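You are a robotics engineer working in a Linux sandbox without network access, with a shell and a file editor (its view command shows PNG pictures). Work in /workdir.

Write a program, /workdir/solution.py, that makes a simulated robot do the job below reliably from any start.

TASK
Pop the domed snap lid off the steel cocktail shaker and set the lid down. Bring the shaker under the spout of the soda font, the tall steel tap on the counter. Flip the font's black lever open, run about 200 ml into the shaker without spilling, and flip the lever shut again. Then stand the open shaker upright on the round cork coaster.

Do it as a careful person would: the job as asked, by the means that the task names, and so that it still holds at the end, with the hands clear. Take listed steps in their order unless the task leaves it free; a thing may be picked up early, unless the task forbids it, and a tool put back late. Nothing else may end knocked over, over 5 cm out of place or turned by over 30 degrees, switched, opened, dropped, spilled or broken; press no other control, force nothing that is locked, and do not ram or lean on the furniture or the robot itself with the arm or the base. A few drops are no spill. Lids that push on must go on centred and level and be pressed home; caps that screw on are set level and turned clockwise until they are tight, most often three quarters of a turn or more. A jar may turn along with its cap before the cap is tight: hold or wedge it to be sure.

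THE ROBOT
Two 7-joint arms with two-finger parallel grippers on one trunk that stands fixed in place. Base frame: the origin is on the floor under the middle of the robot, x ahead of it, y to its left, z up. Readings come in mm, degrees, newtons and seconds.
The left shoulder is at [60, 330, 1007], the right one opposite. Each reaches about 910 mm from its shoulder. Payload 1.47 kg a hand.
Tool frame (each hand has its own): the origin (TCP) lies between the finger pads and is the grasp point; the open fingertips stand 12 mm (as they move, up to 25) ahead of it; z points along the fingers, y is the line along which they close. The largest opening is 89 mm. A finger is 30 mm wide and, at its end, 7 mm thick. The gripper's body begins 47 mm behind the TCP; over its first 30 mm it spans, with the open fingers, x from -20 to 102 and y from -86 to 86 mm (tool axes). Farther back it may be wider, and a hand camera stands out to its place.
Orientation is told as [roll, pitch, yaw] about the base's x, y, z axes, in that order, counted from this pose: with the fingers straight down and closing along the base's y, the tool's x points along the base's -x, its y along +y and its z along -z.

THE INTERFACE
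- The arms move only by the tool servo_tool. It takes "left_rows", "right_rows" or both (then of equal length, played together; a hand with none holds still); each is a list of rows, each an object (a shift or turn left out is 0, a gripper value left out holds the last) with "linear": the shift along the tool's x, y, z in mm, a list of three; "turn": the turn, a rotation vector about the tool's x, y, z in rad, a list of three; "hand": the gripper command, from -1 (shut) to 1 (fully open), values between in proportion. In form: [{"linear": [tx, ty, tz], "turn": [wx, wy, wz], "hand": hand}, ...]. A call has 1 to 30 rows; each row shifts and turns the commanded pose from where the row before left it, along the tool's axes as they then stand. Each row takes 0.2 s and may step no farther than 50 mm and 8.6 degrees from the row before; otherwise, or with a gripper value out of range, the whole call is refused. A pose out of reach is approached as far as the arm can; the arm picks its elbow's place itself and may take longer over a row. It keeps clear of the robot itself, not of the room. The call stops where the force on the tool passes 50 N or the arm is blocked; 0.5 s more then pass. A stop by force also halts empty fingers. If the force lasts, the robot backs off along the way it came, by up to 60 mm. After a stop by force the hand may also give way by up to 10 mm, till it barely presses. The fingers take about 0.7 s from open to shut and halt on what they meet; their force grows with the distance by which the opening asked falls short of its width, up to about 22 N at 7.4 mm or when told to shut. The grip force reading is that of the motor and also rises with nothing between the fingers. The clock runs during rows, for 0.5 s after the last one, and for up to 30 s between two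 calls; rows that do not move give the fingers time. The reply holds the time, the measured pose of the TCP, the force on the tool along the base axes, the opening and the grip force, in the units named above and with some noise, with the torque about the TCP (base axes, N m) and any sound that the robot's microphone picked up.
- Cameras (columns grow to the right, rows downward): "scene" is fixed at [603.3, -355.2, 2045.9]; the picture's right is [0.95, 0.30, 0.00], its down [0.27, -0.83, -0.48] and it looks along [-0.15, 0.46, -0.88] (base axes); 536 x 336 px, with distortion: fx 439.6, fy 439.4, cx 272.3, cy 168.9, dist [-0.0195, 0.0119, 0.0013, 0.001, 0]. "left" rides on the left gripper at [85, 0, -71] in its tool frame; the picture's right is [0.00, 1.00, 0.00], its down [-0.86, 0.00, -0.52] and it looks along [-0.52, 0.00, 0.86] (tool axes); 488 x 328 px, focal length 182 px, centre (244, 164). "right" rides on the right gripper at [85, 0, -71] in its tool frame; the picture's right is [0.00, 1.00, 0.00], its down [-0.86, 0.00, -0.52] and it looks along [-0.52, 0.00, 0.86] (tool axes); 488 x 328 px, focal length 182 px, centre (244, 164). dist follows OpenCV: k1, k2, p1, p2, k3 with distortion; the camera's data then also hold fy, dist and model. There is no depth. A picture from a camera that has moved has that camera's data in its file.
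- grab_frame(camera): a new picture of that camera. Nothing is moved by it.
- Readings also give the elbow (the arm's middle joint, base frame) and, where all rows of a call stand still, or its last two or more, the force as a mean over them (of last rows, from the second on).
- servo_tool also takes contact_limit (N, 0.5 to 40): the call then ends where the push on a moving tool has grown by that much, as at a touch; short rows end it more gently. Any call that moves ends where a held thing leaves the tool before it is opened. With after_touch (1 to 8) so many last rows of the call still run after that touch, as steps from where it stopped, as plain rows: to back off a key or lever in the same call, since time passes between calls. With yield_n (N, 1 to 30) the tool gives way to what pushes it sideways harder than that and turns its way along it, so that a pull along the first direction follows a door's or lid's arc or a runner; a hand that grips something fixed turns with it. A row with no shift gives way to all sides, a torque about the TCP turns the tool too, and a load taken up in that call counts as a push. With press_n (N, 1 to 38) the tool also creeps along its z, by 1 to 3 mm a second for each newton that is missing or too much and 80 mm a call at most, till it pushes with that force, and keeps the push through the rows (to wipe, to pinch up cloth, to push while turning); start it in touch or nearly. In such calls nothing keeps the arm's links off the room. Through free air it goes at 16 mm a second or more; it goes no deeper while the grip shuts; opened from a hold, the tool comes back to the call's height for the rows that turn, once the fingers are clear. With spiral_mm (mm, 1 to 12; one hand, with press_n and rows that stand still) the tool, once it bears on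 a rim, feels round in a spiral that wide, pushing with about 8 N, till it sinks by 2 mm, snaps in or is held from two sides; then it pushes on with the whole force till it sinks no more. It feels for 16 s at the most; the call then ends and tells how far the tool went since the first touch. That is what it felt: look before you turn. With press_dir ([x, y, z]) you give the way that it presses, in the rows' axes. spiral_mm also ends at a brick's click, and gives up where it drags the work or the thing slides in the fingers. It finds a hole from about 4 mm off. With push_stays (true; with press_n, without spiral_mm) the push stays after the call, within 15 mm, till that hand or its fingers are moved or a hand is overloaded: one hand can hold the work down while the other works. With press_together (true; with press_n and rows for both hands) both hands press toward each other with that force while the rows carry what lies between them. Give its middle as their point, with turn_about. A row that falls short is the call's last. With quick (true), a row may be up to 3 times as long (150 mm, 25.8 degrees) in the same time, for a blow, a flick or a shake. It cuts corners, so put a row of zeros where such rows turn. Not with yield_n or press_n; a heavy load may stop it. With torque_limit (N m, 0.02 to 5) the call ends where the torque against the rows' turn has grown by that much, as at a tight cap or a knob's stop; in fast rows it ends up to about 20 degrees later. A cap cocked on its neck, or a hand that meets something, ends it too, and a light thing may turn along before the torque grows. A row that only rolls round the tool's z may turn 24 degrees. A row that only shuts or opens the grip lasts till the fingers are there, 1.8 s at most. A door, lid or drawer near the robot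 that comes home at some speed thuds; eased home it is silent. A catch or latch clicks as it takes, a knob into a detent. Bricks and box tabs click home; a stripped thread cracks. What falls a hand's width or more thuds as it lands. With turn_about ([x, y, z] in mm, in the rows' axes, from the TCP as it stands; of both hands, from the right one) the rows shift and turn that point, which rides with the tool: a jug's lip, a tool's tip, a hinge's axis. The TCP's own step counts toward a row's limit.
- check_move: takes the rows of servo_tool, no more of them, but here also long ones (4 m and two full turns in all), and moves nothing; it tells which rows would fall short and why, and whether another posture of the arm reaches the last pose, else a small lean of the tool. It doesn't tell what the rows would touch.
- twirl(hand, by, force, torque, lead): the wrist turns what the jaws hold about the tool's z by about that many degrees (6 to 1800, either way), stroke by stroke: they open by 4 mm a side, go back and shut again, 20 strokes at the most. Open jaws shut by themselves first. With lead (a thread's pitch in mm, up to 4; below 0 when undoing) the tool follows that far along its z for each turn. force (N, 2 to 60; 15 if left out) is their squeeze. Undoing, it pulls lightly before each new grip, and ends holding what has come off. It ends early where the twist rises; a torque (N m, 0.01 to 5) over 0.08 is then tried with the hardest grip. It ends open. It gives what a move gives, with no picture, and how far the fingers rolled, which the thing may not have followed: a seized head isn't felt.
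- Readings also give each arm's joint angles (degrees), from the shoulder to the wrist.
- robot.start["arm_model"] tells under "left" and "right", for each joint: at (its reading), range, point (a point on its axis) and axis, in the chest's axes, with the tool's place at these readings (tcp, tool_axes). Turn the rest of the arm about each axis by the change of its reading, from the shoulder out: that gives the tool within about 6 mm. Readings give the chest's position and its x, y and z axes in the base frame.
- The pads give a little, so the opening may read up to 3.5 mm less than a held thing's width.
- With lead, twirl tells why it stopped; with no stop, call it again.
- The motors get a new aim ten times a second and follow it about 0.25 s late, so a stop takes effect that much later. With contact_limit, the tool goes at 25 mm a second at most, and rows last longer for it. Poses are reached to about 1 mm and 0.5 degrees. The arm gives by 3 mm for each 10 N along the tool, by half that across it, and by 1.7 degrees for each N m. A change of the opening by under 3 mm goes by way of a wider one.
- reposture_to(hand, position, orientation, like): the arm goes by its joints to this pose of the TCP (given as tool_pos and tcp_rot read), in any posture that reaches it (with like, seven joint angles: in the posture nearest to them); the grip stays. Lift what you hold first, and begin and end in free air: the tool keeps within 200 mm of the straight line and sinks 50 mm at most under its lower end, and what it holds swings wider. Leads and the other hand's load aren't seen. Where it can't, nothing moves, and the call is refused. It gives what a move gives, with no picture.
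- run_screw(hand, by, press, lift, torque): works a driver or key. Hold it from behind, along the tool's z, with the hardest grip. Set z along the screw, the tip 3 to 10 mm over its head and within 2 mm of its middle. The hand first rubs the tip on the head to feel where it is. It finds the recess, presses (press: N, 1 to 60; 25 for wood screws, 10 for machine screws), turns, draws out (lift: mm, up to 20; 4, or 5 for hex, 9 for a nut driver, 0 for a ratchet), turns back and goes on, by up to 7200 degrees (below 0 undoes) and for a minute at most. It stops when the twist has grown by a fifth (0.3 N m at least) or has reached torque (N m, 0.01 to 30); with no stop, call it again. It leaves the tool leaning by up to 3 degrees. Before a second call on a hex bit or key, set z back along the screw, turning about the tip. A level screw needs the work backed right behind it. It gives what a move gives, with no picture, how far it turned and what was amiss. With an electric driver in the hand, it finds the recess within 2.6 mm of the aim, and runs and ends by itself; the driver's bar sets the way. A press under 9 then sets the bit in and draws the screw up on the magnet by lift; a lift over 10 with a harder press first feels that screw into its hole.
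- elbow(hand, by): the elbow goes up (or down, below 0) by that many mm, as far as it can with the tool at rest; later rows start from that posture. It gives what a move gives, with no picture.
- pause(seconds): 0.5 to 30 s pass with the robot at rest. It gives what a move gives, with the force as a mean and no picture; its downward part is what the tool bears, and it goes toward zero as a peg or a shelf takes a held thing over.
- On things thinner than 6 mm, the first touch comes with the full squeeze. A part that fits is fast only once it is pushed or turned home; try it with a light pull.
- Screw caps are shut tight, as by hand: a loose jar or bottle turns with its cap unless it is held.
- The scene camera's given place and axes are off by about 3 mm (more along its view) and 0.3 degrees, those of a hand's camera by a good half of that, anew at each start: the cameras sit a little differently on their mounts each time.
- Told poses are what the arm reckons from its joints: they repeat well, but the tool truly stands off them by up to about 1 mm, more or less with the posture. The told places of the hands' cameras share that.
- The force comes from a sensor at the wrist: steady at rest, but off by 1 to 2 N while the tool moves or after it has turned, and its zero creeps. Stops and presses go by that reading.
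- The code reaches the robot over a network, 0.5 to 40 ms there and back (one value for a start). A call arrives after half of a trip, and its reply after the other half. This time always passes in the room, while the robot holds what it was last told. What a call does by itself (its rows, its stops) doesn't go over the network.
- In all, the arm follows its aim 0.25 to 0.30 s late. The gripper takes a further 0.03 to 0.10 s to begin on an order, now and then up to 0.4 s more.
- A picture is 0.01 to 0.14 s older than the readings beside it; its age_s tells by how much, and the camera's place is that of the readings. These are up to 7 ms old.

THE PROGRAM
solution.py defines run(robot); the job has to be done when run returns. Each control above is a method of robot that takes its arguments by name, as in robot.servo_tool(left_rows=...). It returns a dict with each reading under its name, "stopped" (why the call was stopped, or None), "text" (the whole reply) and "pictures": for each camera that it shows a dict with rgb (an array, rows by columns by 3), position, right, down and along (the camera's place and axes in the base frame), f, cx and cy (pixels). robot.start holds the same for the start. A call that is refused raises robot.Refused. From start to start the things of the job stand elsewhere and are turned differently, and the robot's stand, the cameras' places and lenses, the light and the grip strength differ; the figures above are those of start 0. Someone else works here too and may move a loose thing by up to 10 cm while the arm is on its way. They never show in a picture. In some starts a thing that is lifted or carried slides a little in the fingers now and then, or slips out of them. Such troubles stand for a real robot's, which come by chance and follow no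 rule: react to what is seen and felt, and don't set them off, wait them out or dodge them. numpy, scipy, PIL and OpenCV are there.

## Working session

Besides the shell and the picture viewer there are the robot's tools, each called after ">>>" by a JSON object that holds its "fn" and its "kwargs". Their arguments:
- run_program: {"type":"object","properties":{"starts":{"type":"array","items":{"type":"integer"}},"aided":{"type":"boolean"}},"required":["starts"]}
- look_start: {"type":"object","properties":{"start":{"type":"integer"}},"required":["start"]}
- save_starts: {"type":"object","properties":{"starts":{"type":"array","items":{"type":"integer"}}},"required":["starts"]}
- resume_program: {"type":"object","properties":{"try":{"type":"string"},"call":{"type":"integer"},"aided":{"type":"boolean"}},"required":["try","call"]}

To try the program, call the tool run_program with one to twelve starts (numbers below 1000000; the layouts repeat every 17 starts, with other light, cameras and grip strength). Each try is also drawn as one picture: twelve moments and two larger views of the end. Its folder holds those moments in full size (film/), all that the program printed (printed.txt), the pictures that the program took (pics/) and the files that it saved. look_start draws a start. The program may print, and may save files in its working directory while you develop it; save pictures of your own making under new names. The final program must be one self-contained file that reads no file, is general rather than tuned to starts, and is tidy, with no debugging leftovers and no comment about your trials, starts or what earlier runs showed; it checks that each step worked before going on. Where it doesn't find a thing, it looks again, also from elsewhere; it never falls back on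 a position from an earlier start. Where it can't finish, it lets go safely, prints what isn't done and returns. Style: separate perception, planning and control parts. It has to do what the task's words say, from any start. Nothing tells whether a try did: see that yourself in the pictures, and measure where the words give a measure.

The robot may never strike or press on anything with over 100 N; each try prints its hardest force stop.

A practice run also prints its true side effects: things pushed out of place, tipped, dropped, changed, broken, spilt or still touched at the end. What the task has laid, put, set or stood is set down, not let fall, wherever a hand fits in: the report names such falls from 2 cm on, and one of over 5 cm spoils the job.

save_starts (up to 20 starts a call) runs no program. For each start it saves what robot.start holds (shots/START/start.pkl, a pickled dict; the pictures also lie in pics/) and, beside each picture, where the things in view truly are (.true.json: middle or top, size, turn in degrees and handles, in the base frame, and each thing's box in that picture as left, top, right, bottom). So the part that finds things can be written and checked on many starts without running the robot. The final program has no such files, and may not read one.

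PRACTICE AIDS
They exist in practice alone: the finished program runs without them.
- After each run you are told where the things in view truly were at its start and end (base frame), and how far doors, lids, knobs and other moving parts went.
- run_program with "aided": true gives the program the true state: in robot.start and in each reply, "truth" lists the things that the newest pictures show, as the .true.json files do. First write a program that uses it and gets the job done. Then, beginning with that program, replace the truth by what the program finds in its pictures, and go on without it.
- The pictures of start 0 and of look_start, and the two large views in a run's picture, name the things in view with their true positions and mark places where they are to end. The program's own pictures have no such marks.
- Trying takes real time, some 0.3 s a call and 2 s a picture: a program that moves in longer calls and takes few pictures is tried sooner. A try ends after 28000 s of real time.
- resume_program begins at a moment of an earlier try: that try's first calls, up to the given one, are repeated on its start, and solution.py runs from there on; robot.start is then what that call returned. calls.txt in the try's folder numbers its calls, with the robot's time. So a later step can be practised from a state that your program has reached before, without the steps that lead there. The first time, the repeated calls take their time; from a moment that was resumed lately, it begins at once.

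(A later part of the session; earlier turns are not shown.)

```bash
cd /workdir && cat src/p0* src/p1* src/p2* src/p3*
```

```text
"""Open a cocktail shaker, fill it at the soda font and stand it on the coaster.

One hand (the holder) grips the shaker from the side and keeps it; the other (the helper)
pops the lid, works the lever and serves as a movable camera.

The file has four parts: geometry, perception, planning and control. Lengths are in mm,
angles in degrees unless a name says otherwise, forces in newtons, times in seconds.
"""
import copy
import itertools
import warnings
from collections import namedtuple

import cv2
import numpy as np
from scipy import ndimage
from scipy.spatial.transform import Rotation


class Trouble(Exception):
    """A step could not be done, even after trying again."""


# ======================================================================================
# Geometry
# ======================================================================================

X, Y, Z = np.eye(3)
FINGERS_DOWN = np.diag([-1.0, 1.0, -1.0])


def norm(vector):
    return float(np.linalg.norm(vector))


def unit(vectors):
    vectors = np.asarray(vectors, float)
    return vectors / np.maximum(np.linalg.norm(vectors, axis=-1, keepdims=True), 1e-9)


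def level(vector):
    """The horizontal part of a vector."""
    return np.array([vector[0], vector[1], 0.0])


def heading(yaw):
    return np.stack([np.cos(np.radians(yaw)), np.sin(np.radians(yaw)), 0.0 * yaw], -1)


def bearing(vector):
    return float(np.degrees(np.arctan2(vector[1], vector[0])))


def angle_between(a, b):
    return float(np.degrees(np.arccos(np.clip(unit(a) @ unit(b), -1, 1))))


def distance_to_line(points, start, end):
    """Horizontal distances of points from the stretch between `start` and `end`."""
    offset, along = (points - start)[..., :2], (end - start)[..., :2]
    share = np.clip((offset * along).sum(-1) / np.maximum((along * along).sum(-1), 1e-6), 0, 1)
    return np.linalg.norm(offset - share[..., None] * along, axis=-1)


def box(xs, ys, zs):
    """All points with these coordinates."""
    return np.array(list(itertools.product(xs, ys, zs)), float)


def rotation(turn):
    """The matrix of a rotation vector that is given in degrees."""
    return Rotation.from_rotvec(np.radians(turn)).as_matrix()


def pointing(yaw, pitch):
    """Tool axes: fingers along `yaw` and `pitch` below level, closing level, camera on top."""
    z = heading(yaw) * np.cos(np.radians(pitch)) - Z * np.sin(np.radians(pitch))
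    y = heading(yaw - 90)
    return np.column_stack([np.cross(y, z), y, z])


class Pose:
    """A position `p` and axes `R` (its columns)."""

    def __init__(self, p, R=None):
        self.p = np.array(p, float)
        self.R = np.eye(3) if R is None else np.array(R, float)

    @classmethod
    def from_reading(cls, position, rpy):
        return cls(position, Rotation.from_euler("xyz", rpy, degrees=True).as_matrix() @ FINGERS_DOWN)

    def rpy(self):
        with warnings.catch_warnings():
            warnings.simplefilter("ignore")
            return Rotation.from_matrix(self.R @ FINGERS_DOWN.T).as_euler("xyz", degrees=True)

    @property
    def z(self):
        return self.R[:, 2]

    def __matmul__(self, other):
        return Pose(self.apply(other.p), self.R @ other.R)

    def inverse(self):
        return Pose(-self.p @ self.R, self.R.T)

    def apply(self, points):
        return np.asarray(points, float) @ self.R.T + self.p

    def shifted(self, shift):
        return Pose(self.p + shift, self.R)

    def backed(self, distance):
        return self.shifted(-distance * self.z)

    def turned(self, turn, about=None):
        """Turned by a rotation vector (base axes) about a point, by default its own origin."""
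        about = self.p if about is None else about
        matrix = rotation(turn)
        return Pose(about + matrix @ (self.p - about), matrix @ self.R)

    def turn_to(self, other):
        return np.degrees(Rotation.from_matrix(other.R @ self.R.T).as_rotvec())

    def steps_to(self, other, length, angle):
        """Evenly spaced poses up to `other`, no farther apart than `length` and `angle`."""
        shift, turn = other.p - self.p, self.turn_to(other)
        count = max(1, int(np.ceil(max(norm(shift) / length, norm(turn) / angle))))
        return [self.turned(turn * i / count).shifted(shift * i / count) for i in range(1, count + 1)]


# ======================================================================================
# Perception: pictures, and shapes matched to their edges
# ======================================================================================

CAMERA_ERROR = 3.0
HAND_ROOM = 150.0  # nothing is searched for this near to a camera: the hand is there


class View:
    """One picture with its camera, its edge directions and the parts that the robot hides."""

    def __init__(self, picture, covers=()):
        self.rgb = np.asarray(picture["rgb"], np.float32)[..., :3]
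        self.eye = np.array(picture["position"], float)
        self.axes = np.array([picture[key] for key in ("right", "down", "along")], float)
        self.focal = np.array([picture["f"], picture.get("fy", picture["f"])], float)
        self.centre = np.array([picture["cx"], picture["cy"]], float) - 0.5
        self.lens = picture.get("dist")
        self.clear = self._clear_of(covers)
        self._edges = {0: self._edge_directions()}
        self.tint = self._tint()

    def project(self, points):
        """Pixels of points in the base frame; those beside or behind the camera get -1000."""
        local = (np.asarray(points, float) - self.eye) @ self.axes.T
        depth = np.maximum(local[..., 2], 1e-3)
        x, y = local[..., 0] / depth, local[..., 1] / depth
        r2 = x * x + y * y
        if self.lens is not None:
            k1, k2, p1, p2, k3 = self.lens
            gain = 1 + r2 * (k1 + r2 * (k2 + r2 * k3))
            x, y = (x * gain + 2 * p1 * x * y + p2 * (r2 + 2 * x * x),
                    y * gain + 2 * p2 * x * y + p1 * (r2 + 2 * y * y))
        pixels = np.stack([x, y], -1) * self.focal + self.centre
        return np.where(r2[..., None] < 30, pixels, -1000).astype(np.float32)

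    def behind(self, covers):
        """The same view, with what the convex point sets in `covers` hide left out."""
        view = copy.copy(self)
        view.clear = self.clear * self._clear_of(covers)
        view._edges = {0: self._edges[0] * view.clear[..., None]}
        return view

    def pixels_per_mm(self, point):
        return self.focal[0] / max(norm(point - self.eye), 30)

    @staticmethod
    def sample(image, pixels):
        """Values of an image at a two-dimensional array of pixels; zero outside of it."""
        return cv2.remap(image, pixels, None, cv2.INTER_LINEAR, borderMode=cv2.BORDER_CONSTANT)

    def edges(self, blur=0.0):
        """Edge directions as double-angle vectors, of length up to 1 on an edge's crest."""
        key = int(round(2 * min(blur, 8)))
        if key not in self._edges:
            sigma = key / 2
            self._edges[key] = cv2.GaussianBlur(self._edges[0], (0, 0), sigma) * np.hypot(1, sigma)
        return self._edges[key]

    def _edge_directions(self):
        smooth = cv2.GaussianBlur(np.sqrt(self.rgb + 8), (0, 0), 0.7)
        gx, gy = cv2.Scharr(smooth, -1, 1, 0), cv2.Scharr(smooth, -1, 0, 1)
        xx, yy, xy = (gx * gx).sum(-1), (gy * gy).sum(-1), (gx * gy).sum(-1)
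        energy = xx + yy
        floor = 8 * np.percentile(energy, 35) + 8
        scale = self.clear / (cv2.dilate(energy, np.ones((3, 3))) + floor)
        return np.dstack([(yy - xx) * scale, -2 * xy * scale]).astype(np.float32)

    def _tint(self):
        """Log red/green, green/blue and brightness, relative to the bright part of the picture."""
        red, green, blue = np.moveaxis(np.log(cv2.GaussianBlur(self.rgb, (0, 0), 1) + 6), -1, 0)
        tint = np.dstack([red - green, green - blue, green])
        open_part = tint[self.clear > 0] if self.clear.any() else tint[0]
        return tint - np.median(open_part[open_part[:, 2] >= np.percentile(open_part[:, 2], 80)], 0)

    def _clear_of(self, covers):
        """1 where none of the convex point sets in `covers` hides the scene."""
        clear = np.ones(self.rgb.shape[:2], np.float32)
        for points in covers:
            pixels = self.project(points)
            pixels = pixels[pixels[:, 0] != -1000]
            if len(pixels) > 2:
                cv2.fillConvexPoly(clear, cv2.convexHull(np.round(pixels).astype(np.int32)), 0)
        return clear


class Lathe:
    """A solid of revolution: (height, radius) pairs along the z of `place`.

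    `creases` are the indices of those pairs whose circle shows as a line on the surface.
    """

    def __init__(self, profile, creases=(), place=Pose([0, 0, 0])):
        self.heights, self.radii = np.array(list(profile), float).T
        self.creases = set(creases)
        self.place = place

    def radius(self, height):
        return np.interp(height, self.heights, self.radii, left=0, right=0)

    def contains(self, points):
        local = self.place.inverse().apply(points)
        inside = (local[..., 2] > self.heights[0] + 0.5) & (local[..., 2] < self.heights[-1] - 0.5)
        return inside & (np.hypot(local[..., 0], local[..., 1]) < self.radius(local[..., 2]) - 0.7)

    def lines(self, eye, spacing):
        """Points on the outline and the creases as seen from `eye`, and their tangents."""
        eye = self.place.inverse().apply(eye)
        reach, azimuth = max(np.hypot(*eye[:2]), 1e-6), np.arctan2(eye[1], eye[0])
        rise, growth = np.diff(self.heights), np.diff(self.radii)
        points, tangents = [], []

        def outward(angles):
            return np.column_stack([np.cos(angles), np.sin(angles), np.zeros(len(angles))])

        for height, radius, dh, dr in zip(self.heights, self.radii, rise, growth):
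            cosine = (radius + dr / max(dh, 1e-6) * (eye[2] - height)) / reach
            count = int(round(np.hypot(dh, dr) / spacing))
            if abs(cosine) < 1 and count:
                share = ((np.arange(count) + 0.5) / count)[:, None]
                for out in outward(azimuth + np.array([-1, 1]) * np.arccos(cosine)):
                    along = dr * out + dh * Z
                    points.append(radius * out + height * Z + share * along)
                    tangents.append(np.tile(along, (count, 1)))

        faces = [(0, -1), *zip(rise, -growth), (0, 1)]
        for i, (height, radius) in enumerate(zip(self.heights, self.radii)):
            out = outward(np.linspace(0, 2 * np.pi, max(6, int(2 * np.pi * radius / spacing)), endpoint=False))
            circle = radius * out + height * Z
            below, above = [((eye - circle) * (a * out + b * Z)).sum(1) > 0 for a, b in faces[i:i + 2]]
            shown = below | above if i in self.creases else below != above
            points.append(circle[shown])
            tangents.append(np.cross(Z, out[shown]))
        return self.place.apply(np.vstack(points)), unit(np.vstack(tangents)) @ self.place.R.T


class Shape:
    """A rigid thing made of lathes. Parts in `screens` hide lines but are not matched."""

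    def __init__(self, parts, screens=(), spacing=5.0):
        self.parts, self.screens, self.spacing = list(parts), list(screens), spacing

    def template(self, pose, view):
        """The visible line points at `pose`, their double-angle directions in `view`, and their weights."""
        eye = pose.inverse().apply(view.eye)
        points, tangents = map(np.vstack, zip(*[part.lines(eye, self.spacing) for part in self.parts]))
        sight = points[:, None] + unit(eye - points)[:, None] * np.geomspace(3, 220, 36)[:, None]
        hidden = np.any([part.contains(sight).any(1) for part in self.parts + self.screens], 0)
        points, tangents = pose.apply(points[~hidden]), tangents[~hidden] @ pose.R.T
        along = view.project(points + tangents) - view.project(points)
        angle = 2 * np.arctan2(along[:, 1], along[:, 0])
        weights = np.minimum(np.linalg.norm(along, axis=1) * np.linalg.norm(points - view.eye, axis=1), view.focal[0])
        return points, np.column_stack([np.cos(angle), np.sin(angle)]), weights / max(weights.sum(), 1e-6)


Match = namedtuple("Match", "pose score")


def best_of(matches):
    return max(matches, key=lambda match: match.score)


def view_scores(shape, pose, view, moves, spread):
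    """For each move (shift and turn) of `pose`: the fit to the view's edges, and the share in sight."""
    points, directions, weights = shape.template(pose, view)
    if not len(points):
        return np.zeros((2, len(moves)))
    moved = (points - pose.p) @ rotation(moves[:, 3:]).transpose(0, 2, 1) + (pose.p + moves[:, :3])[:, None]
    pixels = view.project(moved)
    edges = view.edges(spread * view.pixels_per_mm(points.mean(0)))
    return np.array([(view.sample(edges, pixels) * directions).sum(2), view.sample(view.clear, pixels)]) @ weights


def pooled(per_view):
    """One score from those of several views; what is hardly in sight counts as hardly fitting."""
    fit, seen = np.sum(per_view, 0)
    return fit / np.maximum(seen, min(1.2, 0.45 * len(per_view)))


def scores(shape, pose, views, moves, step):
    spread = np.hypot(0.45 * step, CAMERA_ERROR / 2 if len(views) > 1 else 0)
    return pooled([view_scores(shape, pose, view, moves, spread) for view in views])


def score(shape, pose, views):
    """How well a shape fits at `pose` (0 to 1), allowing for each camera's mounting error."""
    best = []
    for view in views:
        reach = CAMERA_ERROR + 0.003 * norm(pose.p - view.eye)
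        nudges = np.array(list(itertools.product(np.linspace(-reach, reach, 7), repeat=2))) @ view.axes[:2]
        result = view_scores(shape, pose, view, np.hstack([nudges, 0 * nudges]), 0.6)
        best.append(result[:, np.argmax(result[0])])
    return float(pooled(best))


def refine(shape, pose, views, shifts=(X, Y), turns=(), steps=(3, 1.5, 0.6), pivot=0 * Z):
    """Improve a pose from coarse to fine by the given shifts, and turns about the shape's `pivot`."""
    arm = pose.R @ pivot
    freedoms = np.array([[*shift, 0, 0, 0] for shift in shifts]
                        + [[*np.cross(arm, np.radians(turn)), *turn] for turn in turns])
    trials = np.array(list(itertools.product(range(-2, 3), repeat=len(freedoms))), float)
    trials = trials[np.argsort(np.abs(trials).sum(1))]
    for step in steps:
        moves = step * trials @ freedoms
        for _ in range(3):
            best = np.argmax(scores(shape, pose, views, moves, step))
            pose = pose.turned(moves[best, 3:]).shifted(moves[best, :3])
            if np.abs(trials[best]).max() < 2:
                break
    return Match(pose, score(shape, pose, views))


class Grid:
    """Square cells on a level plane, around `middle`."""

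    def __init__(self, middle, half_size, step):
        self.step = step
        self.half = np.ceil(np.broadcast_to(half_size, 2) / step).astype(int)
        self.middle = np.array(middle, float)
        i, j = np.mgrid[-self.half[0]:self.half[0] + 1, -self.half[1]:self.half[1] + 1]
        self.points = self.middle + step * np.dstack([i, j, 0 * i])
        self.shape = i.shape

    def cell(self, points):
        index = np.round((np.asarray(points)[..., :2] - self.middle[:2]) / self.step).astype(int) + self.half
        return tuple(np.moveaxis(np.clip(index, 0, 2 * self.half), -1, 0))

    def disc(self, radius):
        """A round mask of cells."""
        reach = np.arange(-int(radius / self.step), int(radius / self.step) + 1) * self.step
        return (np.hypot(*np.meshgrid(reach, reach)) <= radius).astype(np.uint8)

    def peaks(self, values, count, apart=30):
        crest = values == ndimage.maximum_filter(values, int(2 * apart / self.step) + 1)
        order = np.argsort(-values[crest])[:count]
        return [tuple(index) for index in np.argwhere(crest)[order]]


def score_map(shape, grid, views, patch=72):
    """The score of `shape` standing on each cell of a grid."""
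    values = np.zeros(grid.shape)
    size = int(patch / grid.step)
    for i, j in itertools.product(range(0, grid.shape[0], size), range(0, grid.shape[1], size)):
        cells = grid.points[i:i + size, j:j + size]
        middle = cells.mean((0, 1))
        shifts = (cells - middle).reshape(-1, 3)
        fit = scores(shape, Pose(middle), views, np.hstack([shifts, 0 * shifts]), grid.step)
        values[i:i + size, j:j + size] = fit.reshape(cells.shape[:2])
    for view in views:
        values[np.linalg.norm(grid.points + 100 * Z - view.eye, axis=2) < HAND_ROOM] = 0
    return values


def search(shape, grid, views, patch=72):
    """The best upright match of a shape anywhere on a grid."""
    starts = grid.peaks(score_map(shape, grid, views, patch), 4)
    return best_of(refine(shape, Pose(grid.points[cell]), views) for cell in starts)


# ======================================================================================
# Perception: the things of the job
# ======================================================================================


def pipe(start, end, radius):
    """A straight tube between two points of the x-z plane."""
    start, end = np.array([start[0], 0.0, start[1]]), np.array([end[0], 0.0, end[1]])
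    z = unit(end - start)
    return Lathe([(0, radius), (norm(end - start), radius)], place=Pose(start, np.column_stack([np.cross(Y, z), Y, z])))


# The shaker, its lid and the coaster have their origins in the middle of their undersides.
TIN_HEIGHT, TIN_RADIUS = 150.0, 44.0
GRIP_HEIGHT, GRIP_WIDTH, TAPER = 75.0, 77.5, 0.157  # where it is held, its width there, and per mm higher
LID_SEAT, LID_RADIUS = 141.0, 48.0
LID_LYING = 125.0  # the lid's tilt when it rests on its dome and its knob
COASTER_RADIUS, COASTER_THICKNESS = 50.0, 6.0
LID_PROFILE = [(0, LID_RADIUS), (14.5, 47.5), (26.5, 41), (32.5, 30), (40, 16), (59, 16)]
TIN = Lathe([(0, 32), (109.5, 41.3), (TIN_HEIGHT, TIN_RADIUS)], creases=(0, 1, 2))
OPEN_SHAKER = Shape([TIN])
SHAKER_MOUTH = Shape([Lathe(zip(TIN.heights[1:], TIN.radii[1:]), creases=(1,))], spacing=3)
SHUT_SHAKER = Shape([TIN, Lathe(LID_PROFILE, (0, 4, 5), Pose(LID_SEAT * Z))])
LID = Shape([Lathe(LID_PROFILE, (0, 4, 5))])
COASTER = Shape([Lathe([(0, COASTER_RADIUS), (COASTER_THICKNESS, COASTER_RADIUS)])])

# The font has its origin on the counter under the spout, and its x towards the column.
SPOUT_HEIGHT, TRAY_HEIGHT, TRAY_RADIUS = 204.0, 18.0, 106.0
LEVER_PIVOT = np.array([55.0, 0.0, 268.0])
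COLUMN_PROFILE = [(0, 45), (6, 45), (6.1, 26), (297, 26)]
COLUMN = Lathe(COLUMN_PROFILE, (1, 3), Pose(130 * X))
VALVE = Lathe([(243, 13), (276, 13)], (1,), Pose(level(LEVER_PIVOT)))
HANDLE = Lathe([(8, 4.5), (33, 4.5), (39, 7), (117, 11), (124, 5)], (), Pose(LEVER_PIVOT))
SPOUT = [pipe(a, b, 7) for a, b in itertools.pairwise([(0, SPOUT_HEIGHT), (0, 232), (6, 247), (21, 255), (105, 255)])]
FONT = Shape([COLUMN, VALVE, HANDLE, *SPOUT], spacing=4)
```

```bash
cd /workdir && cat src/p4*
```

```text
CORK_TINT = np.array([0.22, 0.35])
WORK_MIDDLE, WORK_HALF_SIZE = np.array([590.0, 0.0, 0.0]), (450, 660)
COUNTER_HEIGHTS = np.arange(700, 1101, 16)
STRAY = 140.0  # how far from its last place a loose thing is looked for
SURE = 0.25  # the least score of a match that is believed


def work_grid(height, step):
    return Grid(WORK_MIDDLE + height * Z, WORK_HALF_SIZE, step)


def cork_discs(grid, views):
    """For each cell, how much it looks like the middle of a cork disc with no cork round it."""
    cork, seen = np.zeros((2, *grid.shape), np.float32)
    for view in views:
        pixels = view.project(grid.points + COASTER_THICKNESS * Z)
        clear = view.sample(view.clear, pixels)
        off = (view.sample(view.tint, pixels)[..., :2] - CORK_TINT) / (0.09, 0.14)
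        cork += clear * np.exp(-(off ** 2).sum(-1))
        seen += clear
    outer, hole = grid.disc(COASTER_RADIUS + 25), grid.disc(COASTER_RADIUS + 7)
    ring = outer - np.pad(hole, (len(outer) - len(hole)) // 2)

    def share(mask):
        kernel = mask / mask.sum()
        return cv2.filter2D(cork, -1, kernel) / np.maximum(cv2.filter2D(seen, -1, kernel), 0.2 * len(views))

    return share(grid.disc(COASTER_RADIUS - 3)) - share(ring)


def find_coaster(views, grids):
    """The coaster on one of the level grids; given several, its height is found as well."""
    found = []
    for grid in grids:
        likeness = cork_discs(grid, views)
        cell = grid.peaks(likeness, 1)[0]
        found.append((float(likeness[cell]), grid.points[cell]))
    likeness, place = max(found, key=lambda item: item[0])
    match = refine(COASTER, Pose(place), views, (X, Y, Z) if len(grids) > 1 else (X, Y), steps=(4, 2, 1, 0.5))
    return Match(match.pose, min(match.score, likeness))


def find_near(shape, place, views, reach=STRAY):
    """An upright shape at or round the place where it last stood."""
    return best_of([search(shape, Grid(place, reach, 4), views, patch=40), refine(shape, Pose(place), views)])


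def find_fallen_lid(views, place):
    """The lid near `place` in any way that it can come to rest: upright, on its side or on its knob."""
    found = []
    for tilt, yaw in [(0, 0), (180, 0), *itertools.product([LID_LYING], range(0, 360, 30))]:
        rest = Pose(0 * Z).turned(tilt * Y).turned(yaw * Z)
        lowest = min(height * rest.z[2] - radius * norm(level(rest.z)) for height, radius in LID_PROFILE)
        rest = rest.shifted(-level(30 * rest.z) - lowest * Z)
        shape, grid = Shape([Lathe(LID_PROFILE, LID.parts[0].creases, rest)]), Grid(place, 180, 5)
        for cell in grid.peaks(score_map(shape, grid, views, patch=50), 2):
            found.append(refine(LID, rest.shifted(grid.points[cell]), views, turns=[2 * Z], pivot=30 * Z))
    return best_of(found)


def find_font(views, grid):
    """The font: first its column anywhere on the grid, then the way its spout points."""
    column = Shape([Lathe(COLUMN_PROFILE, COLUMN.creases)], spacing=8)
    found = []
    for cell in grid.peaks(score_map(column, grid, views), 4):
        foot = refine(column, Pose(grid.points[cell]), views, steps=(3, 1.5)).pose.p
        poses = [Pose(foot - COLUMN.place.p).turned(yaw * Z, foot) for yaw in range(-90, 91, 6)]
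        pose = max(poses, key=lambda pose: scores(FONT, pose, views, np.zeros((1, 6)), 7)[0])
        found.append(refine(FONT, pose, views, (X, Y), (0.6 * Z,), steps=(2, 1, 0.5)))
    return best_of(found)


def lever_shape(angle):
    """The lever's handle alone, opened by `angle`, in the font's frame."""
    handle = Lathe(zip(HANDLE.heights, HANDLE.radii), place=HANDLE.place.turned(-angle * Y))
    return Shape([handle], screens=[VALVE], spacing=3)


def lever_angle(font, views):
    """How far the lever stands open."""
    angles = np.arange(-3.0, 44.0)
    return float(angles[np.argmax([scores(lever_shape(a), font, views, np.zeros((1, 6)), 1)[0] for a in angles])])


def shaker_hull(pose):
    """A convex point set that covers the open shaker."""
    ring = heading(np.arange(0.0, 360, 30))
    return pose.apply(np.vstack([(TIN.radii[i] + 6) * ring + TIN.heights[i] * Z for i in (0, -1)]))


def grip_height(width):
    """Roughly how far above the shaker's base the pads are, told by its taper."""
    return GRIP_HEIGHT + (width - GRIP_WIDTH) / TAPER


def find_in_hand(view, tool, width):
    """The open shaker between the fingers, where it may have slid and swung."""
    across, ahead = tool.R[:, 1], tool.z
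    up = np.cross(across, ahead)
    between_pads = grip_height(width) * Z
    hanging = Pose(tool.p, np.column_stack([across, ahead, up])) @ Pose(-between_pads)
    shifts = box((-2, 0, 2), range(-15, 16, 3), range(-9, 10, 3)) @ hanging.R.T
    starts = []
    for lean in range(-27, 46, 3):
        pose = hanging.turned(-lean * across, tool.p)
        fit = scores(SHAKER_MOUTH, pose, [view], np.hstack([shifts, 0 * shifts]), 3)
        starts.append(Match(pose.shifted(shifts[fit.argmax()]), fit.max()))
    starts.sort(key=lambda match: -match.score)
    found = [refine(SHAKER_MOUTH, start.pose, [view], hanging.R.T, (across,), (1, 0.5, 0.25), TIN_HEIGHT * Z)
             for start in starts[:6]]
    return max(found, key=lambda match: match.score - 0.01 * norm(match.pose.apply(between_pads) - tool.p))


class CounterMap:
    """Where the counter is, where it is bare, and where something tall stands on it."""

    SLICE = 75.0

    def __init__(self, views, landmark):
        self.grid = grid = work_grid(landmark[2], 5)
        plain = [self._plain(view) for view in views]
        regions = ndimage.label(np.any(plain, 0))[0]
        beside = regions[self.within(landmark, 2 * COASTER_RADIUS) & (regions > 0)]
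        self.bare = regions == np.bincount(beside, minlength=2)[1:].argmax() + 1
        outline = np.zeros(grid.shape, np.uint8)
        if self.bare.any():
            cv2.fillConvexPoly(outline, cv2.convexHull(np.argwhere(self.bare.T).astype(np.int32)), 1)
        self.top = outline > 0
        tall = self.top.copy()
        for view, mask in zip(views, plain):
            drop = view.eye[2] - landmark[2]
            if drop > 2 * self.SLICE:
                beyond = view.eye + (grid.points - view.eye) * drop / (drop - self.SLICE)
                tall &= ~(mask & self.bare)[grid.cell(beyond)]
        self.tall = self._blobs(ndimage.binary_fill_holes(tall), 27)

    def _blobs(self, mask, radius):
        return cv2.morphologyEx(mask.astype(np.uint8), cv2.MORPH_OPEN, self.grid.disc(radius)) > 0

    def _plain(self, view):
        """The cells that look like smooth, grey, light counter in this view."""
        edges = cv2.dilate(np.linalg.norm(view.edges(), axis=2), np.ones((2, 2)))
        tint = view.tint
        plain = (edges < 0.3) & (np.abs(tint[..., :2]).max(2) < 0.07) & (tint[..., 2] > -0.7) & (view.clear > 0)
        return self._blobs(view.sample(plain.astype(np.float32), view.project(self.grid.points)) > 0.9, 12)

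    def update(self, views):
        """Mark what newly stands on the counter, and return those cells."""
        seen = sum(view.sample(view.clear, view.project(self.grid.points)) > 0.9 for view in views)
        new = self._blobs(self.bare & (seen >= 2) & ~np.any([self._plain(view) for view in views], 0), 20)
        self.bare &= ~new
        self.tall |= new
        return new

    def clear(self, discs):
        """Take known things, given as (place, radius), off the map of tall things."""
        self.tall = self._blobs(self.tall & ~np.any([self.within(*disc) for disc in discs], 0), 22)

    def within(self, place, radius):
        return np.linalg.norm(self.grid.points[..., :2] - place[:2], axis=2) <= radius

    def distance_to(self, mask):
        return ndimage.distance_transform_edt(~mask) * self.grid.step if mask.any() else np.full(mask.shape, 999.0)

    def search_grid(self, step):
        """A grid over the counter's top."""
        points = self.grid.points[self.top] if self.top.any() else self.grid.points.reshape(-1, 3)
        return Grid((points.min(0) + points.max(0)) / 2, np.ptp(points, axis=0)[:2] / 2, step)


class Scene:
    """Where the things of the job stand. Positions are those of their undersides."""

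    def __init__(self, views, newest):
        coaster = find_coaster(views, [work_grid(height, 8) for height in COUNTER_HEIGHTS])
        self.map = CounterMap(views, coaster.pose.p)
        grid = self.map.search_grid(6)
        shaker, font = search(SHUT_SHAKER, grid, newest), find_font(newest, grid)
        found = {"coaster": coaster, "shaker": shaker, "font": font}
        self.missing = [name for name, match in found.items() if match.score < SURE]
        self.coaster, self.shaker, self.font, self.lid = coaster.pose.p, shaker.pose.p, font.pose, None
        self.shaker_shape = SHUT_SHAKER
        self.height = coaster.pose.p[2]
        self.map.clear([(self.shaker, 90), (self.coaster, 70), (self.font.p, TRAY_RADIUS + 10)])
        self.map.tall |= self.map.within(self.font.apply(COLUMN.place.p), COLUMN.radii.max())

    def on_counter(self, place):
        return level(place) + self.height * Z

    def correct_height(self, height):
        self.height = height
        self.coaster, self.font = self.on_counter(self.coaster), Pose(self.on_counter(self.font.p), self.font.R)

    def obstacles(self):
        return self.map.tall if self.lid is None else self.map.tall | self.map.within(self.lid, LID_RADIUS / 2)

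    def footing(self, place):
        """The nearest spot where the shaker can stand flat: on the tray, the coaster or the counter."""
        for middle, top, inner, outer in ((self.font.p, TRAY_HEIGHT, 40, TRAY_RADIUS + 35),
                                          (self.coaster, COASTER_THICKNESS, 15, COASTER_RADIUS + 35)):
            offset = level(place - middle)
            if norm(offset) < (inner + outer) / 2:
                return middle + unit(offset) * min(norm(offset), inner) + top * Z
            if norm(offset) < outer:
                return middle + unit(offset) * outer
        return self.on_counter(place)

    def sight_shaker(self, views, reach=STRAY):
        match = find_near(self.shaker_shape, self.shaker, views, reach)
        if match.score >= SURE:
            self.shaker = match.pose.p
        return match.score >= SURE

    def sight_coaster(self, views):
        match = find_coaster(views, [Grid(self.coaster, STRAY + 2 * COASTER_RADIUS, 4)])
        if match.score >= SURE:
            self.coaster = match.pose.p
        return match.score >= SURE

    def sight_font(self, views):
        match = refine(FONT, self.font, views, (X, Y), (0.4 * Z,), steps=(2, 1, 0.5))
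        if match.score >= SURE:
            self.font = match.pose
        return match.score >= SURE

    def sight_lid(self, views):
        match = refine(LID, Pose(self.lid), views)
        if match.score >= SURE:
            self.lid = match.pose.p
        return match.score >= SURE
```

```bash
cd /workdir && cat src/p5* src/p6* src/p7*
```

```text
# ======================================================================================
# Planning: arm postures
# ======================================================================================


class Kinematics:
    """One arm's joint model. Joint angles are in degrees."""

    WEIGHTS = np.array([0.5, 1, 0.5, 1, 1, 1, 0.3])

    def __init__(self, model, chest):
        self.rest = np.array(model["at"], float)
        self.lowest, self.highest = np.array(model["range"], float).T
        self.axes = unit(model["axis"]) @ chest.R.T
        self.pivots = chest.apply(model["point"])
        self.tool = chest @ Pose(model["tcp"], Rotation.from_matrix(np.transpose(model["tool_axes"])).as_matrix())
        self.shoulder = self.pivots[0]

    def forward(self, joints):
        """The tool's pose, and each joint's axis and a point on it."""
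        carried, axes, pivots = Pose([0, 0, 0]), [], []
        for axis, pivot, turn in zip(self.axes, self.pivots, rotation(self.axes * (joints - self.rest)[:, None])):
            axes.append(carried.R @ axis)
            pivots.append(carried.apply(pivot))
            carried = carried @ Pose(pivot - turn @ pivot, turn)
        return carried @ self.tool, np.array(axes), np.array(pivots)

    def solve(self, goal, joints, liked=None, rounds=30):
        """Joints that reach `goal` from `joints` by the least motion, and the miss in mm."""
        joints = np.array(joints, float)
        give = np.ones(7) if liked is None else self.WEIGHTS ** -2
        for left in range(rounds, 0, -1):
            tool, axes, pivots = self.forward(joints)
            error = np.r_[goal.p - tool.p, 200 * np.radians(tool.turn_to(goal))]
            drawn = liked is not None and left > rounds / 4
            if norm(error) < 0.5 and not drawn:
                break
            jacobian = np.vstack([np.cross(axes, tool.p - pivots).T, 200 * axes.T])
            pull = 0.3 * np.radians(liked - joints) if drawn else np.zeros(7)
            damped = (jacobian * give) @ jacobian.T + 80 * np.eye(6)
            change = np.degrees(pull + give * (jacobian.T @ np.linalg.solve(damped, error - jacobian @ pull)))
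            joints = np.clip(joints + change * min(1, 20 / np.abs(change).max()), self.lowest, self.highest)
        return joints, norm(error)

    def posture(self, goal, liked):
        """Joints that reach `goal` and stay near the `liked` ones, and the miss in mm."""
        return self.solve(goal, liked, np.array(liked, float), rounds=60)

    def follow(self, joints, goals):
        """The joints after straight moves through `goals`, and the worst strain on the way."""
        worst = 0.0
        for goal in goals:
            for step in self.forward(joints)[0].steps_to(goal, 60, 15):
                joints, miss = self.solve(step, joints, rounds=10)
                worst = max(worst, self.strain(joints, miss))
        return joints, worst

    def strain(self, joints, miss=0.0):
        """Near 0 for an easy posture, 1 or more close to a joint's stop or beyond reach."""
        room = np.minimum(joints - self.lowest, self.highest - joints).min()
        return max(0.0, (30 - room) / 20) ** 2 + max(0.0, miss - 1)


# ======================================================================================
# Planning: where to look, grip, carry and put down
# ======================================================================================

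HOLDER_POSTURE = np.array([75, 28, -90, 145, 95, 110, -145.0])  # suits a level hand
HELPER_POSTURE = np.array([45, 5, -10, 95, 0, 45, 10.0])  # suits a hand that points forward and down
LOOKOUTS = [  # poses of the holder and the helper from which the whole workspace is in view
    (Pose((440, 330, 1270), pointing(-68, 15)), Pose((440, -320, 1320), pointing(60, 27))),
    (Pose((420, 260, 1380), pointing(-40, 35)), Pose((420, -150, 1400), pointing(25, 40))),
    (Pose((400, 430, 1330), pointing(-25, 20)), Pose((400, -400, 1330), pointing(20, 20))),
]
STANDOFF, HOVER = 110.0, 170.0  # how far behind a grip, and how far above that, a hand waits
ENTRY = 150.0  # the straight way in under the spout
CARRY_HEIGHT = TRAY_HEIGHT + 13.0
STRIDE = 25.0  # the grip is checked each time the shaker has gone this far
GRIP_SLANT, FONT_SLANT = 55.0, 20.0  # liked angles between the holder's fingers and the line from its shoulder
HAND_DISCS = np.array([(0, 45), (70, 60), (130, 45), (195, 45), (260, 45)])  # distance behind the shaker, radius
KNOB_GRIP = 65.0  # height of the grasp above the lid's underside, with the fingertips on the dome
LEVER_GRIP = 92.0  # height of the grasp above the lever's pivot
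LEVER_OPEN, LEVER_SHUT = 39.5, -1.5


def side_grip(place, yaw):
    """The holder's pose for gripping a shaker that stands at `place`."""
    return Pose(place + GRIP_HEIGHT * Z, pointing(yaw, 5)).backed(2)


def shortfall(room, wanted, scale):
    return (np.maximum(wanted - room, 0) / scale) ** 2


class Planner:
    def __init__(self, scene, holder, helper):
        self.scene, self.holder, self.helper = scene, holder, helper

    def _crowding(self):
        """A function that rates shaker places and hand yaws by how near they come to obstacles and edges."""
        counter = self.scene.map
        room, inland = counter.distance_to(self.scene.obstacles()), counter.distance_to(~counter.top)

        def crowding(places, yaws):
            discs = places[:, None] - HAND_DISCS[:, :1] * heading(yaws)[:, None]
            near = shortfall(room[counter.grid.cell(discs)], HAND_DISCS[:, 1] + 20, 15).sum(1)
            return float((near + shortfall(inland[counter.grid.cell(places)], 60, 20)).mean())

        return crowding

    def liked_yaw(self, place, slant):
        return bearing(place - self.holder.shoulder) - slant

    def holding_yaw(self, place, slant, joints=None):
        """From which side the holder holds the shaker at `place`; with `joints`, it comes from those."""
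        crowding, liked = self._crowding(), self.liked_yaw(place, slant)

        def cost(yaw):
            grip = side_grip(place, yaw)
            start = self.holder.posture(grip, HOLDER_POSTURE)[0] if joints is None else joints
            strain = self.holder.follow(start, [grip, grip.backed(STANDOFF)])[1]
            places = np.array([place, place - STANDOFF * heading(yaw)])
            return strain + crowding(places, np.full(2, yaw)) + abs(yaw - liked) / 100

        return min(liked + np.arange(-30, 41, 10), key=cost)

    def hover(self, yaw):
        """Where the holder waits above its way to the shaker, and a posture that leads on from there."""
        grip = side_grip(self.scene.shaker, yaw)
        way_back = [grip.backed(STANDOFF), grip.backed(STANDOFF).shifted(HOVER * Z)]
        return way_back[-1], self.holder.follow(self.holder.posture(grip, HOLDER_POSTURE)[0], way_back)[0]

    def route(self, start, start_yaw, goal, goal_yaw):
        """Stations (place, yaw) for carrying the shaker, bowed round what stands in the way."""
        crowding, aside = self._crowding(), np.cross(Z, unit(level(goal - start)))

        def stations(bow, wave):
            share = np.linspace(0, 1, 101)
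            offset = bow * np.sin(np.pi * share) + wave * np.sin(2 * np.pi * share)
            places = start + share[:, None] * (goal - start) + offset[:, None] * aside
            run = np.r_[0, np.cumsum(np.linalg.norm(np.diff(places, axis=0), axis=1))]
            count = int(max(run[-1] / STRIDE, abs(goal_yaw - start_yaw) / 8)) + 1
            picked = np.searchsorted(run + share, (run[-1] + 1) * np.linspace(0, 1, count + 1)[1:] - 1e-6)
            places, yaws = places[picked], start_yaw + share[picked] * (goal_yaw - start_yaw)
            return crowding(places, yaws) + run[-1] / 400, list(zip(places, yaws))

        options = [stations(bow, wave) for bow in range(-160, 161, 20) for wave in range(-80, 81, 20)]
        return min(options, key=lambda option: option[0])[1]

    def lid_place(self, yaw):
        """A bare spot near the shaker, which is held at `yaw`, and out of its later way."""
        scene, counter = self.scene, self.scene.map
        cells = counter.grid.points
        entry = scene.font.p - ENTRY * heading(self.liked_yaw(scene.font.p, FONT_SLANT))
        hand_at_coaster = scene.coaster - 300 * heading(self.liked_yaw(scene.coaster, GRIP_SLANT))
        lanes = itertools.pairwise([scene.shaker, entry, scene.font.p, entry, scene.coaster, hand_at_coaster])
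        aside = np.min([distance_to_line(cells, *lane) for lane in lanes], 0)
        room = counter.distance_to(~counter.bare | counter.within(scene.coaster, COASTER_RADIUS))
        reach = np.linalg.norm((cells - self.helper.shoulder)[..., :2], axis=2)
        wrists = cells + 150 * (self.helper.shoulder - cells) / reach[..., None].clip(1)
        holder = [scene.shaker - back * heading(yaw) for back in (0, 80, 160, 240)]
        apart = np.min([distance_to_line(point, cells, wrists) for point in holder], 0)
        cost = (np.linalg.norm(cells - scene.shaker, axis=2) / 150
                + shortfall(room, LID_RADIUS + 10, 6) + shortfall(aside, 105, 25)
                + shortfall(counter.distance_to(~counter.top), 120, 50))
        cost[(apart < 125) | (reach < 320) | (reach > 780) | (room < 25)] = np.inf
        if np.isinf(cost.min()):
            raise Trouble("there is no room for the lid")
        return scene.on_counter(cells[np.unravel_index(cost.argmin(), cost.shape)])

    def knob_grip(self, lid):
        """The helper's pose for gripping the knob of a lid whose underside is at `lid`."""
        yaw = bearing(lid - self.helper.shoulder)
        return Pose(lid + KNOB_GRIP * Z - 5 * heading(yaw), pointing(yaw, 55))

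    def overhead(self, place):
        """The helper's pose for looking straight down on `place`."""
        return Pose(place + 300 * Z, pointing(bearing(place - self.helper.shoulder), 55)).backed(30)

    def _easiest(self, ways):
        """Of several lists of poses, given in the order of liking, the one that suits the helper best."""
        def cost(numbered):
            rank, way = numbered
            return self.helper.follow(self.helper.posture(way[0], HELPER_POSTURE)[0], way)[1] + 0.05 * rank

        return min(enumerate(ways), key=cost)[1]

    def aslant(self, place):
        """The helper's pose for looking at `place` from the side, under a shaker that is held over it."""
        yaws = bearing(place - self.helper.shoulder) + np.array([60, 80, 40, 20])
        return self._easiest([[Pose(place + 290 * Z - 130 * heading(yaw), pointing(yaw, 45))] for yaw in yaws])[0]

    def lever_turned(self, pose, by):
        """A pose that has gone along with the lever as it opened `by` degrees."""
        font = self.scene.font
        return pose.turned(-by * font.R[:, 1], font.apply(LEVER_PIVOT))

    def lever_grip(self):
        """The helper's pose for gripping the shut lever."""
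        handle = self.scene.font.apply(LEVER_PIVOT + LEVER_GRIP * Z)
        facing = bearing(self.scene.font.R[:, 0])
        yaw = facing + np.clip(0.8 * (bearing(handle - self.helper.shoulder) - facing), -35, 35)
        grips = [Pose(handle, pointing(yaw, pitch)).backed(5) for pitch in (20, 15, 10, 5)]
        return self._easiest([[grip.backed(STANDOFF), grip, self.lever_turned(grip, LEVER_OPEN)] for grip in grips])[1]


# ======================================================================================
# Control: arms and cameras
# ======================================================================================

CAMERAS = ("left", "right", "scene")
ROW_TIME, MOST_ROWS, FULL_OPENING = 0.2, 30, 89.0
SIDE_GIVE = 0.15  # mm that the arm gives sideways for each newton
TOUCH = 3.0  # the push at which a careful move stops


class Arm:
    """One arm: its readings, and moves to poses in the base frame."""

    def __init__(self, body, side):
        start = body.robot.start
        self.body, self.side = body, side
        self.model = Kinematics(start["arm_model"][side], Pose(start["chest position"], np.transpose(start["chest axes"])))
        self.aim = self.pose

    def reading(self, name):
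        return self.body.readings[f"{self.side}_{name}"]

    @property
    def pose(self):
        return Pose.from_reading(self.reading("tool_pos"), self.reading("tcp_rot"))

    @property
    def joints(self):
        return np.array(self.reading("joint angles"), float)

    @property
    def width(self):
        return self.reading("width")

    @property
    def force(self):
        return np.array(self.reading("contact_force"), float)

    def play(self, poses, opening=None, **options):
        """Pass through `poses`, one to a row. Returns why the arm stopped short, or None."""
        rows = []
        for before, pose in itertools.pairwise([self.aim, *poses]):
            rows.append({"linear": ((pose.p - before.p) @ before.R).tolist(),
                         "turn": (np.radians(before.turn_to(pose)) @ before.R).tolist()})
        if opening is not None:
            rows[0]["hand"] = float(np.clip(2 * opening / FULL_OPENING - 1, -1, 1))
        for first in range(0, len(rows), MOST_ROWS):
            reply = self.body.call("servo_tool", **{f"{self.side}_rows": rows[first:first + MOST_ROWS]}, **options)
            stop = reply["stopped"] or ("out of reach" if "out of reach" in reply["text"] else None)
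            if stop:
                self.aim = self.pose
                return stop
        self.aim = poses[-1]
        return None

    def move(self, goal, speed=150.0, opening=None, touch=None):
        """Go straight to `goal`; with `touch`, stop where a push of that many newtons is felt."""
        if norm(self.aim.p - self.pose.p) > 2.5 or norm(self.aim.turn_to(self.pose)) > 1.5:
            self.aim = self.pose
        poses = self.aim.steps_to(goal, speed * ROW_TIME, min(8.0, 1 + speed / 20))
        return self.play([*poses, goal], opening, **({"contact_limit": touch} if touch else {}))

    def grip(self, opening):
        self.play([self.aim], opening)
        return self.width

    def clasp(self):
        """Shut the fingers, and give way sideways till both press alike."""
        across = self.aim.R[:, 1]
        unloaded = self.force
        self.grip(0)
        for _ in range(3):
            push = (self.force - unloaded) @ across
            if abs(push) < TOUCH:
                break
            self.play([self.aim.shifted(SIDE_GIVE * push * across)] * 2)
        return self.width

    def travel(self, goal, liked):
        """Go through free air to `goal`: straight if that is easy, else by way of the joints."""
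        if self.model.follow(self.joints, [goal])[1] < 1 and not self.move(goal):
            return
        if not self.swing(goal, liked):
            raise Trouble(f"the {self.side} arm can't get to where it is needed")

    def swing(self, goal, liked):
        """Go through free air to `goal`, ending in a posture like the `liked` one."""
        joints, miss = self.model.posture(goal, liked)
        if miss > 3:
            return False
        try:
            self.body.call("reposture_to", hand=self.side, position=goal.p.tolist(),
                           orientation=goal.rpy().tolist(), like=joints.tolist())
            self.aim = goal
            self.play([goal])
        except self.body.robot.Refused:
            if self.model.follow(self.joints, [goal])[1] < 1:
                self.move(goal)
        if norm(self.pose.p - goal.p) > 8:
            self.aim = self.pose
            return False
        return True

    def outline(self, own_camera):
        """Convex point sets that cover the arm, as far as a camera can see it."""
        pad, tip = self.width / 2, 14 + 12 * np.sqrt(max(0.0, 1 - self.width / FULL_OPENING))
        parts = [box((-25, 34), (-50, 50), (-130, -47))]
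        for sign in (-1, 1):
            knuckle = box((-17, 17), (sign * pad, sign * (pad + 24)), (tip - 48,))
            parts.append(np.vstack([knuckle, box((-16, 16), (sign * pad, sign * (pad + 9)), (tip,))]))
            parts.append(np.vstack([knuckle, box((-20, 20), (sign * 20, sign * (pad + 44)), (-52,))]))
        if own_camera:
            return [self.pose.apply(part) for part in parts]
        parts.append(box((0, 105), (-25, 25), (-120, -55)))
        pivots = self.model.forward(self.joints)[2]
        chain = [self.model.shoulder - 270 * Z, *pivots[[0, 2, 3, 4, 6]], self.pose.backed(110).p]
        ball = 70 * unit([corner for corner in box(*[(-1, 0, 1)] * 3) if corner.any()])
        return [self.pose.apply(part) for part in parts] + [np.vstack([a + ball, b + ball]) for a, b in itertools.pairwise(chain)]


class Body:
    """The robot with its newest readings."""

    def __init__(self, robot):
        self.robot = robot
        self.readings = dict(robot.start)
        self.left, self.right = Arm(self, "left"), Arm(self, "right")

    @property
    def time(self):
        return self.readings["time"]

    def call(self, control, **arguments):
        reply = getattr(self.robot, control)(**arguments)
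        self.readings.update(reply)
        return reply

    def view(self, camera, picture):
        return View(picture, [part for arm in (self.left, self.right) for part in arm.outline(arm.side == camera)])

    def start_views(self):
        return {camera: self.view(camera, picture) for camera, picture in self.robot.start["pictures"].items()}

    def look(self, *cameras):
        return [self.view(camera, self.call("grab_frame", camera=camera)["pictures"][camera]) for camera in cameras]

    def sight(self, finder, *cameras):
        """Whether `finder` succeeds with new pictures of these cameras or, failing that, of all."""
        return finder(self.look(*cameras)) or finder(self.look(*CAMERAS))
```

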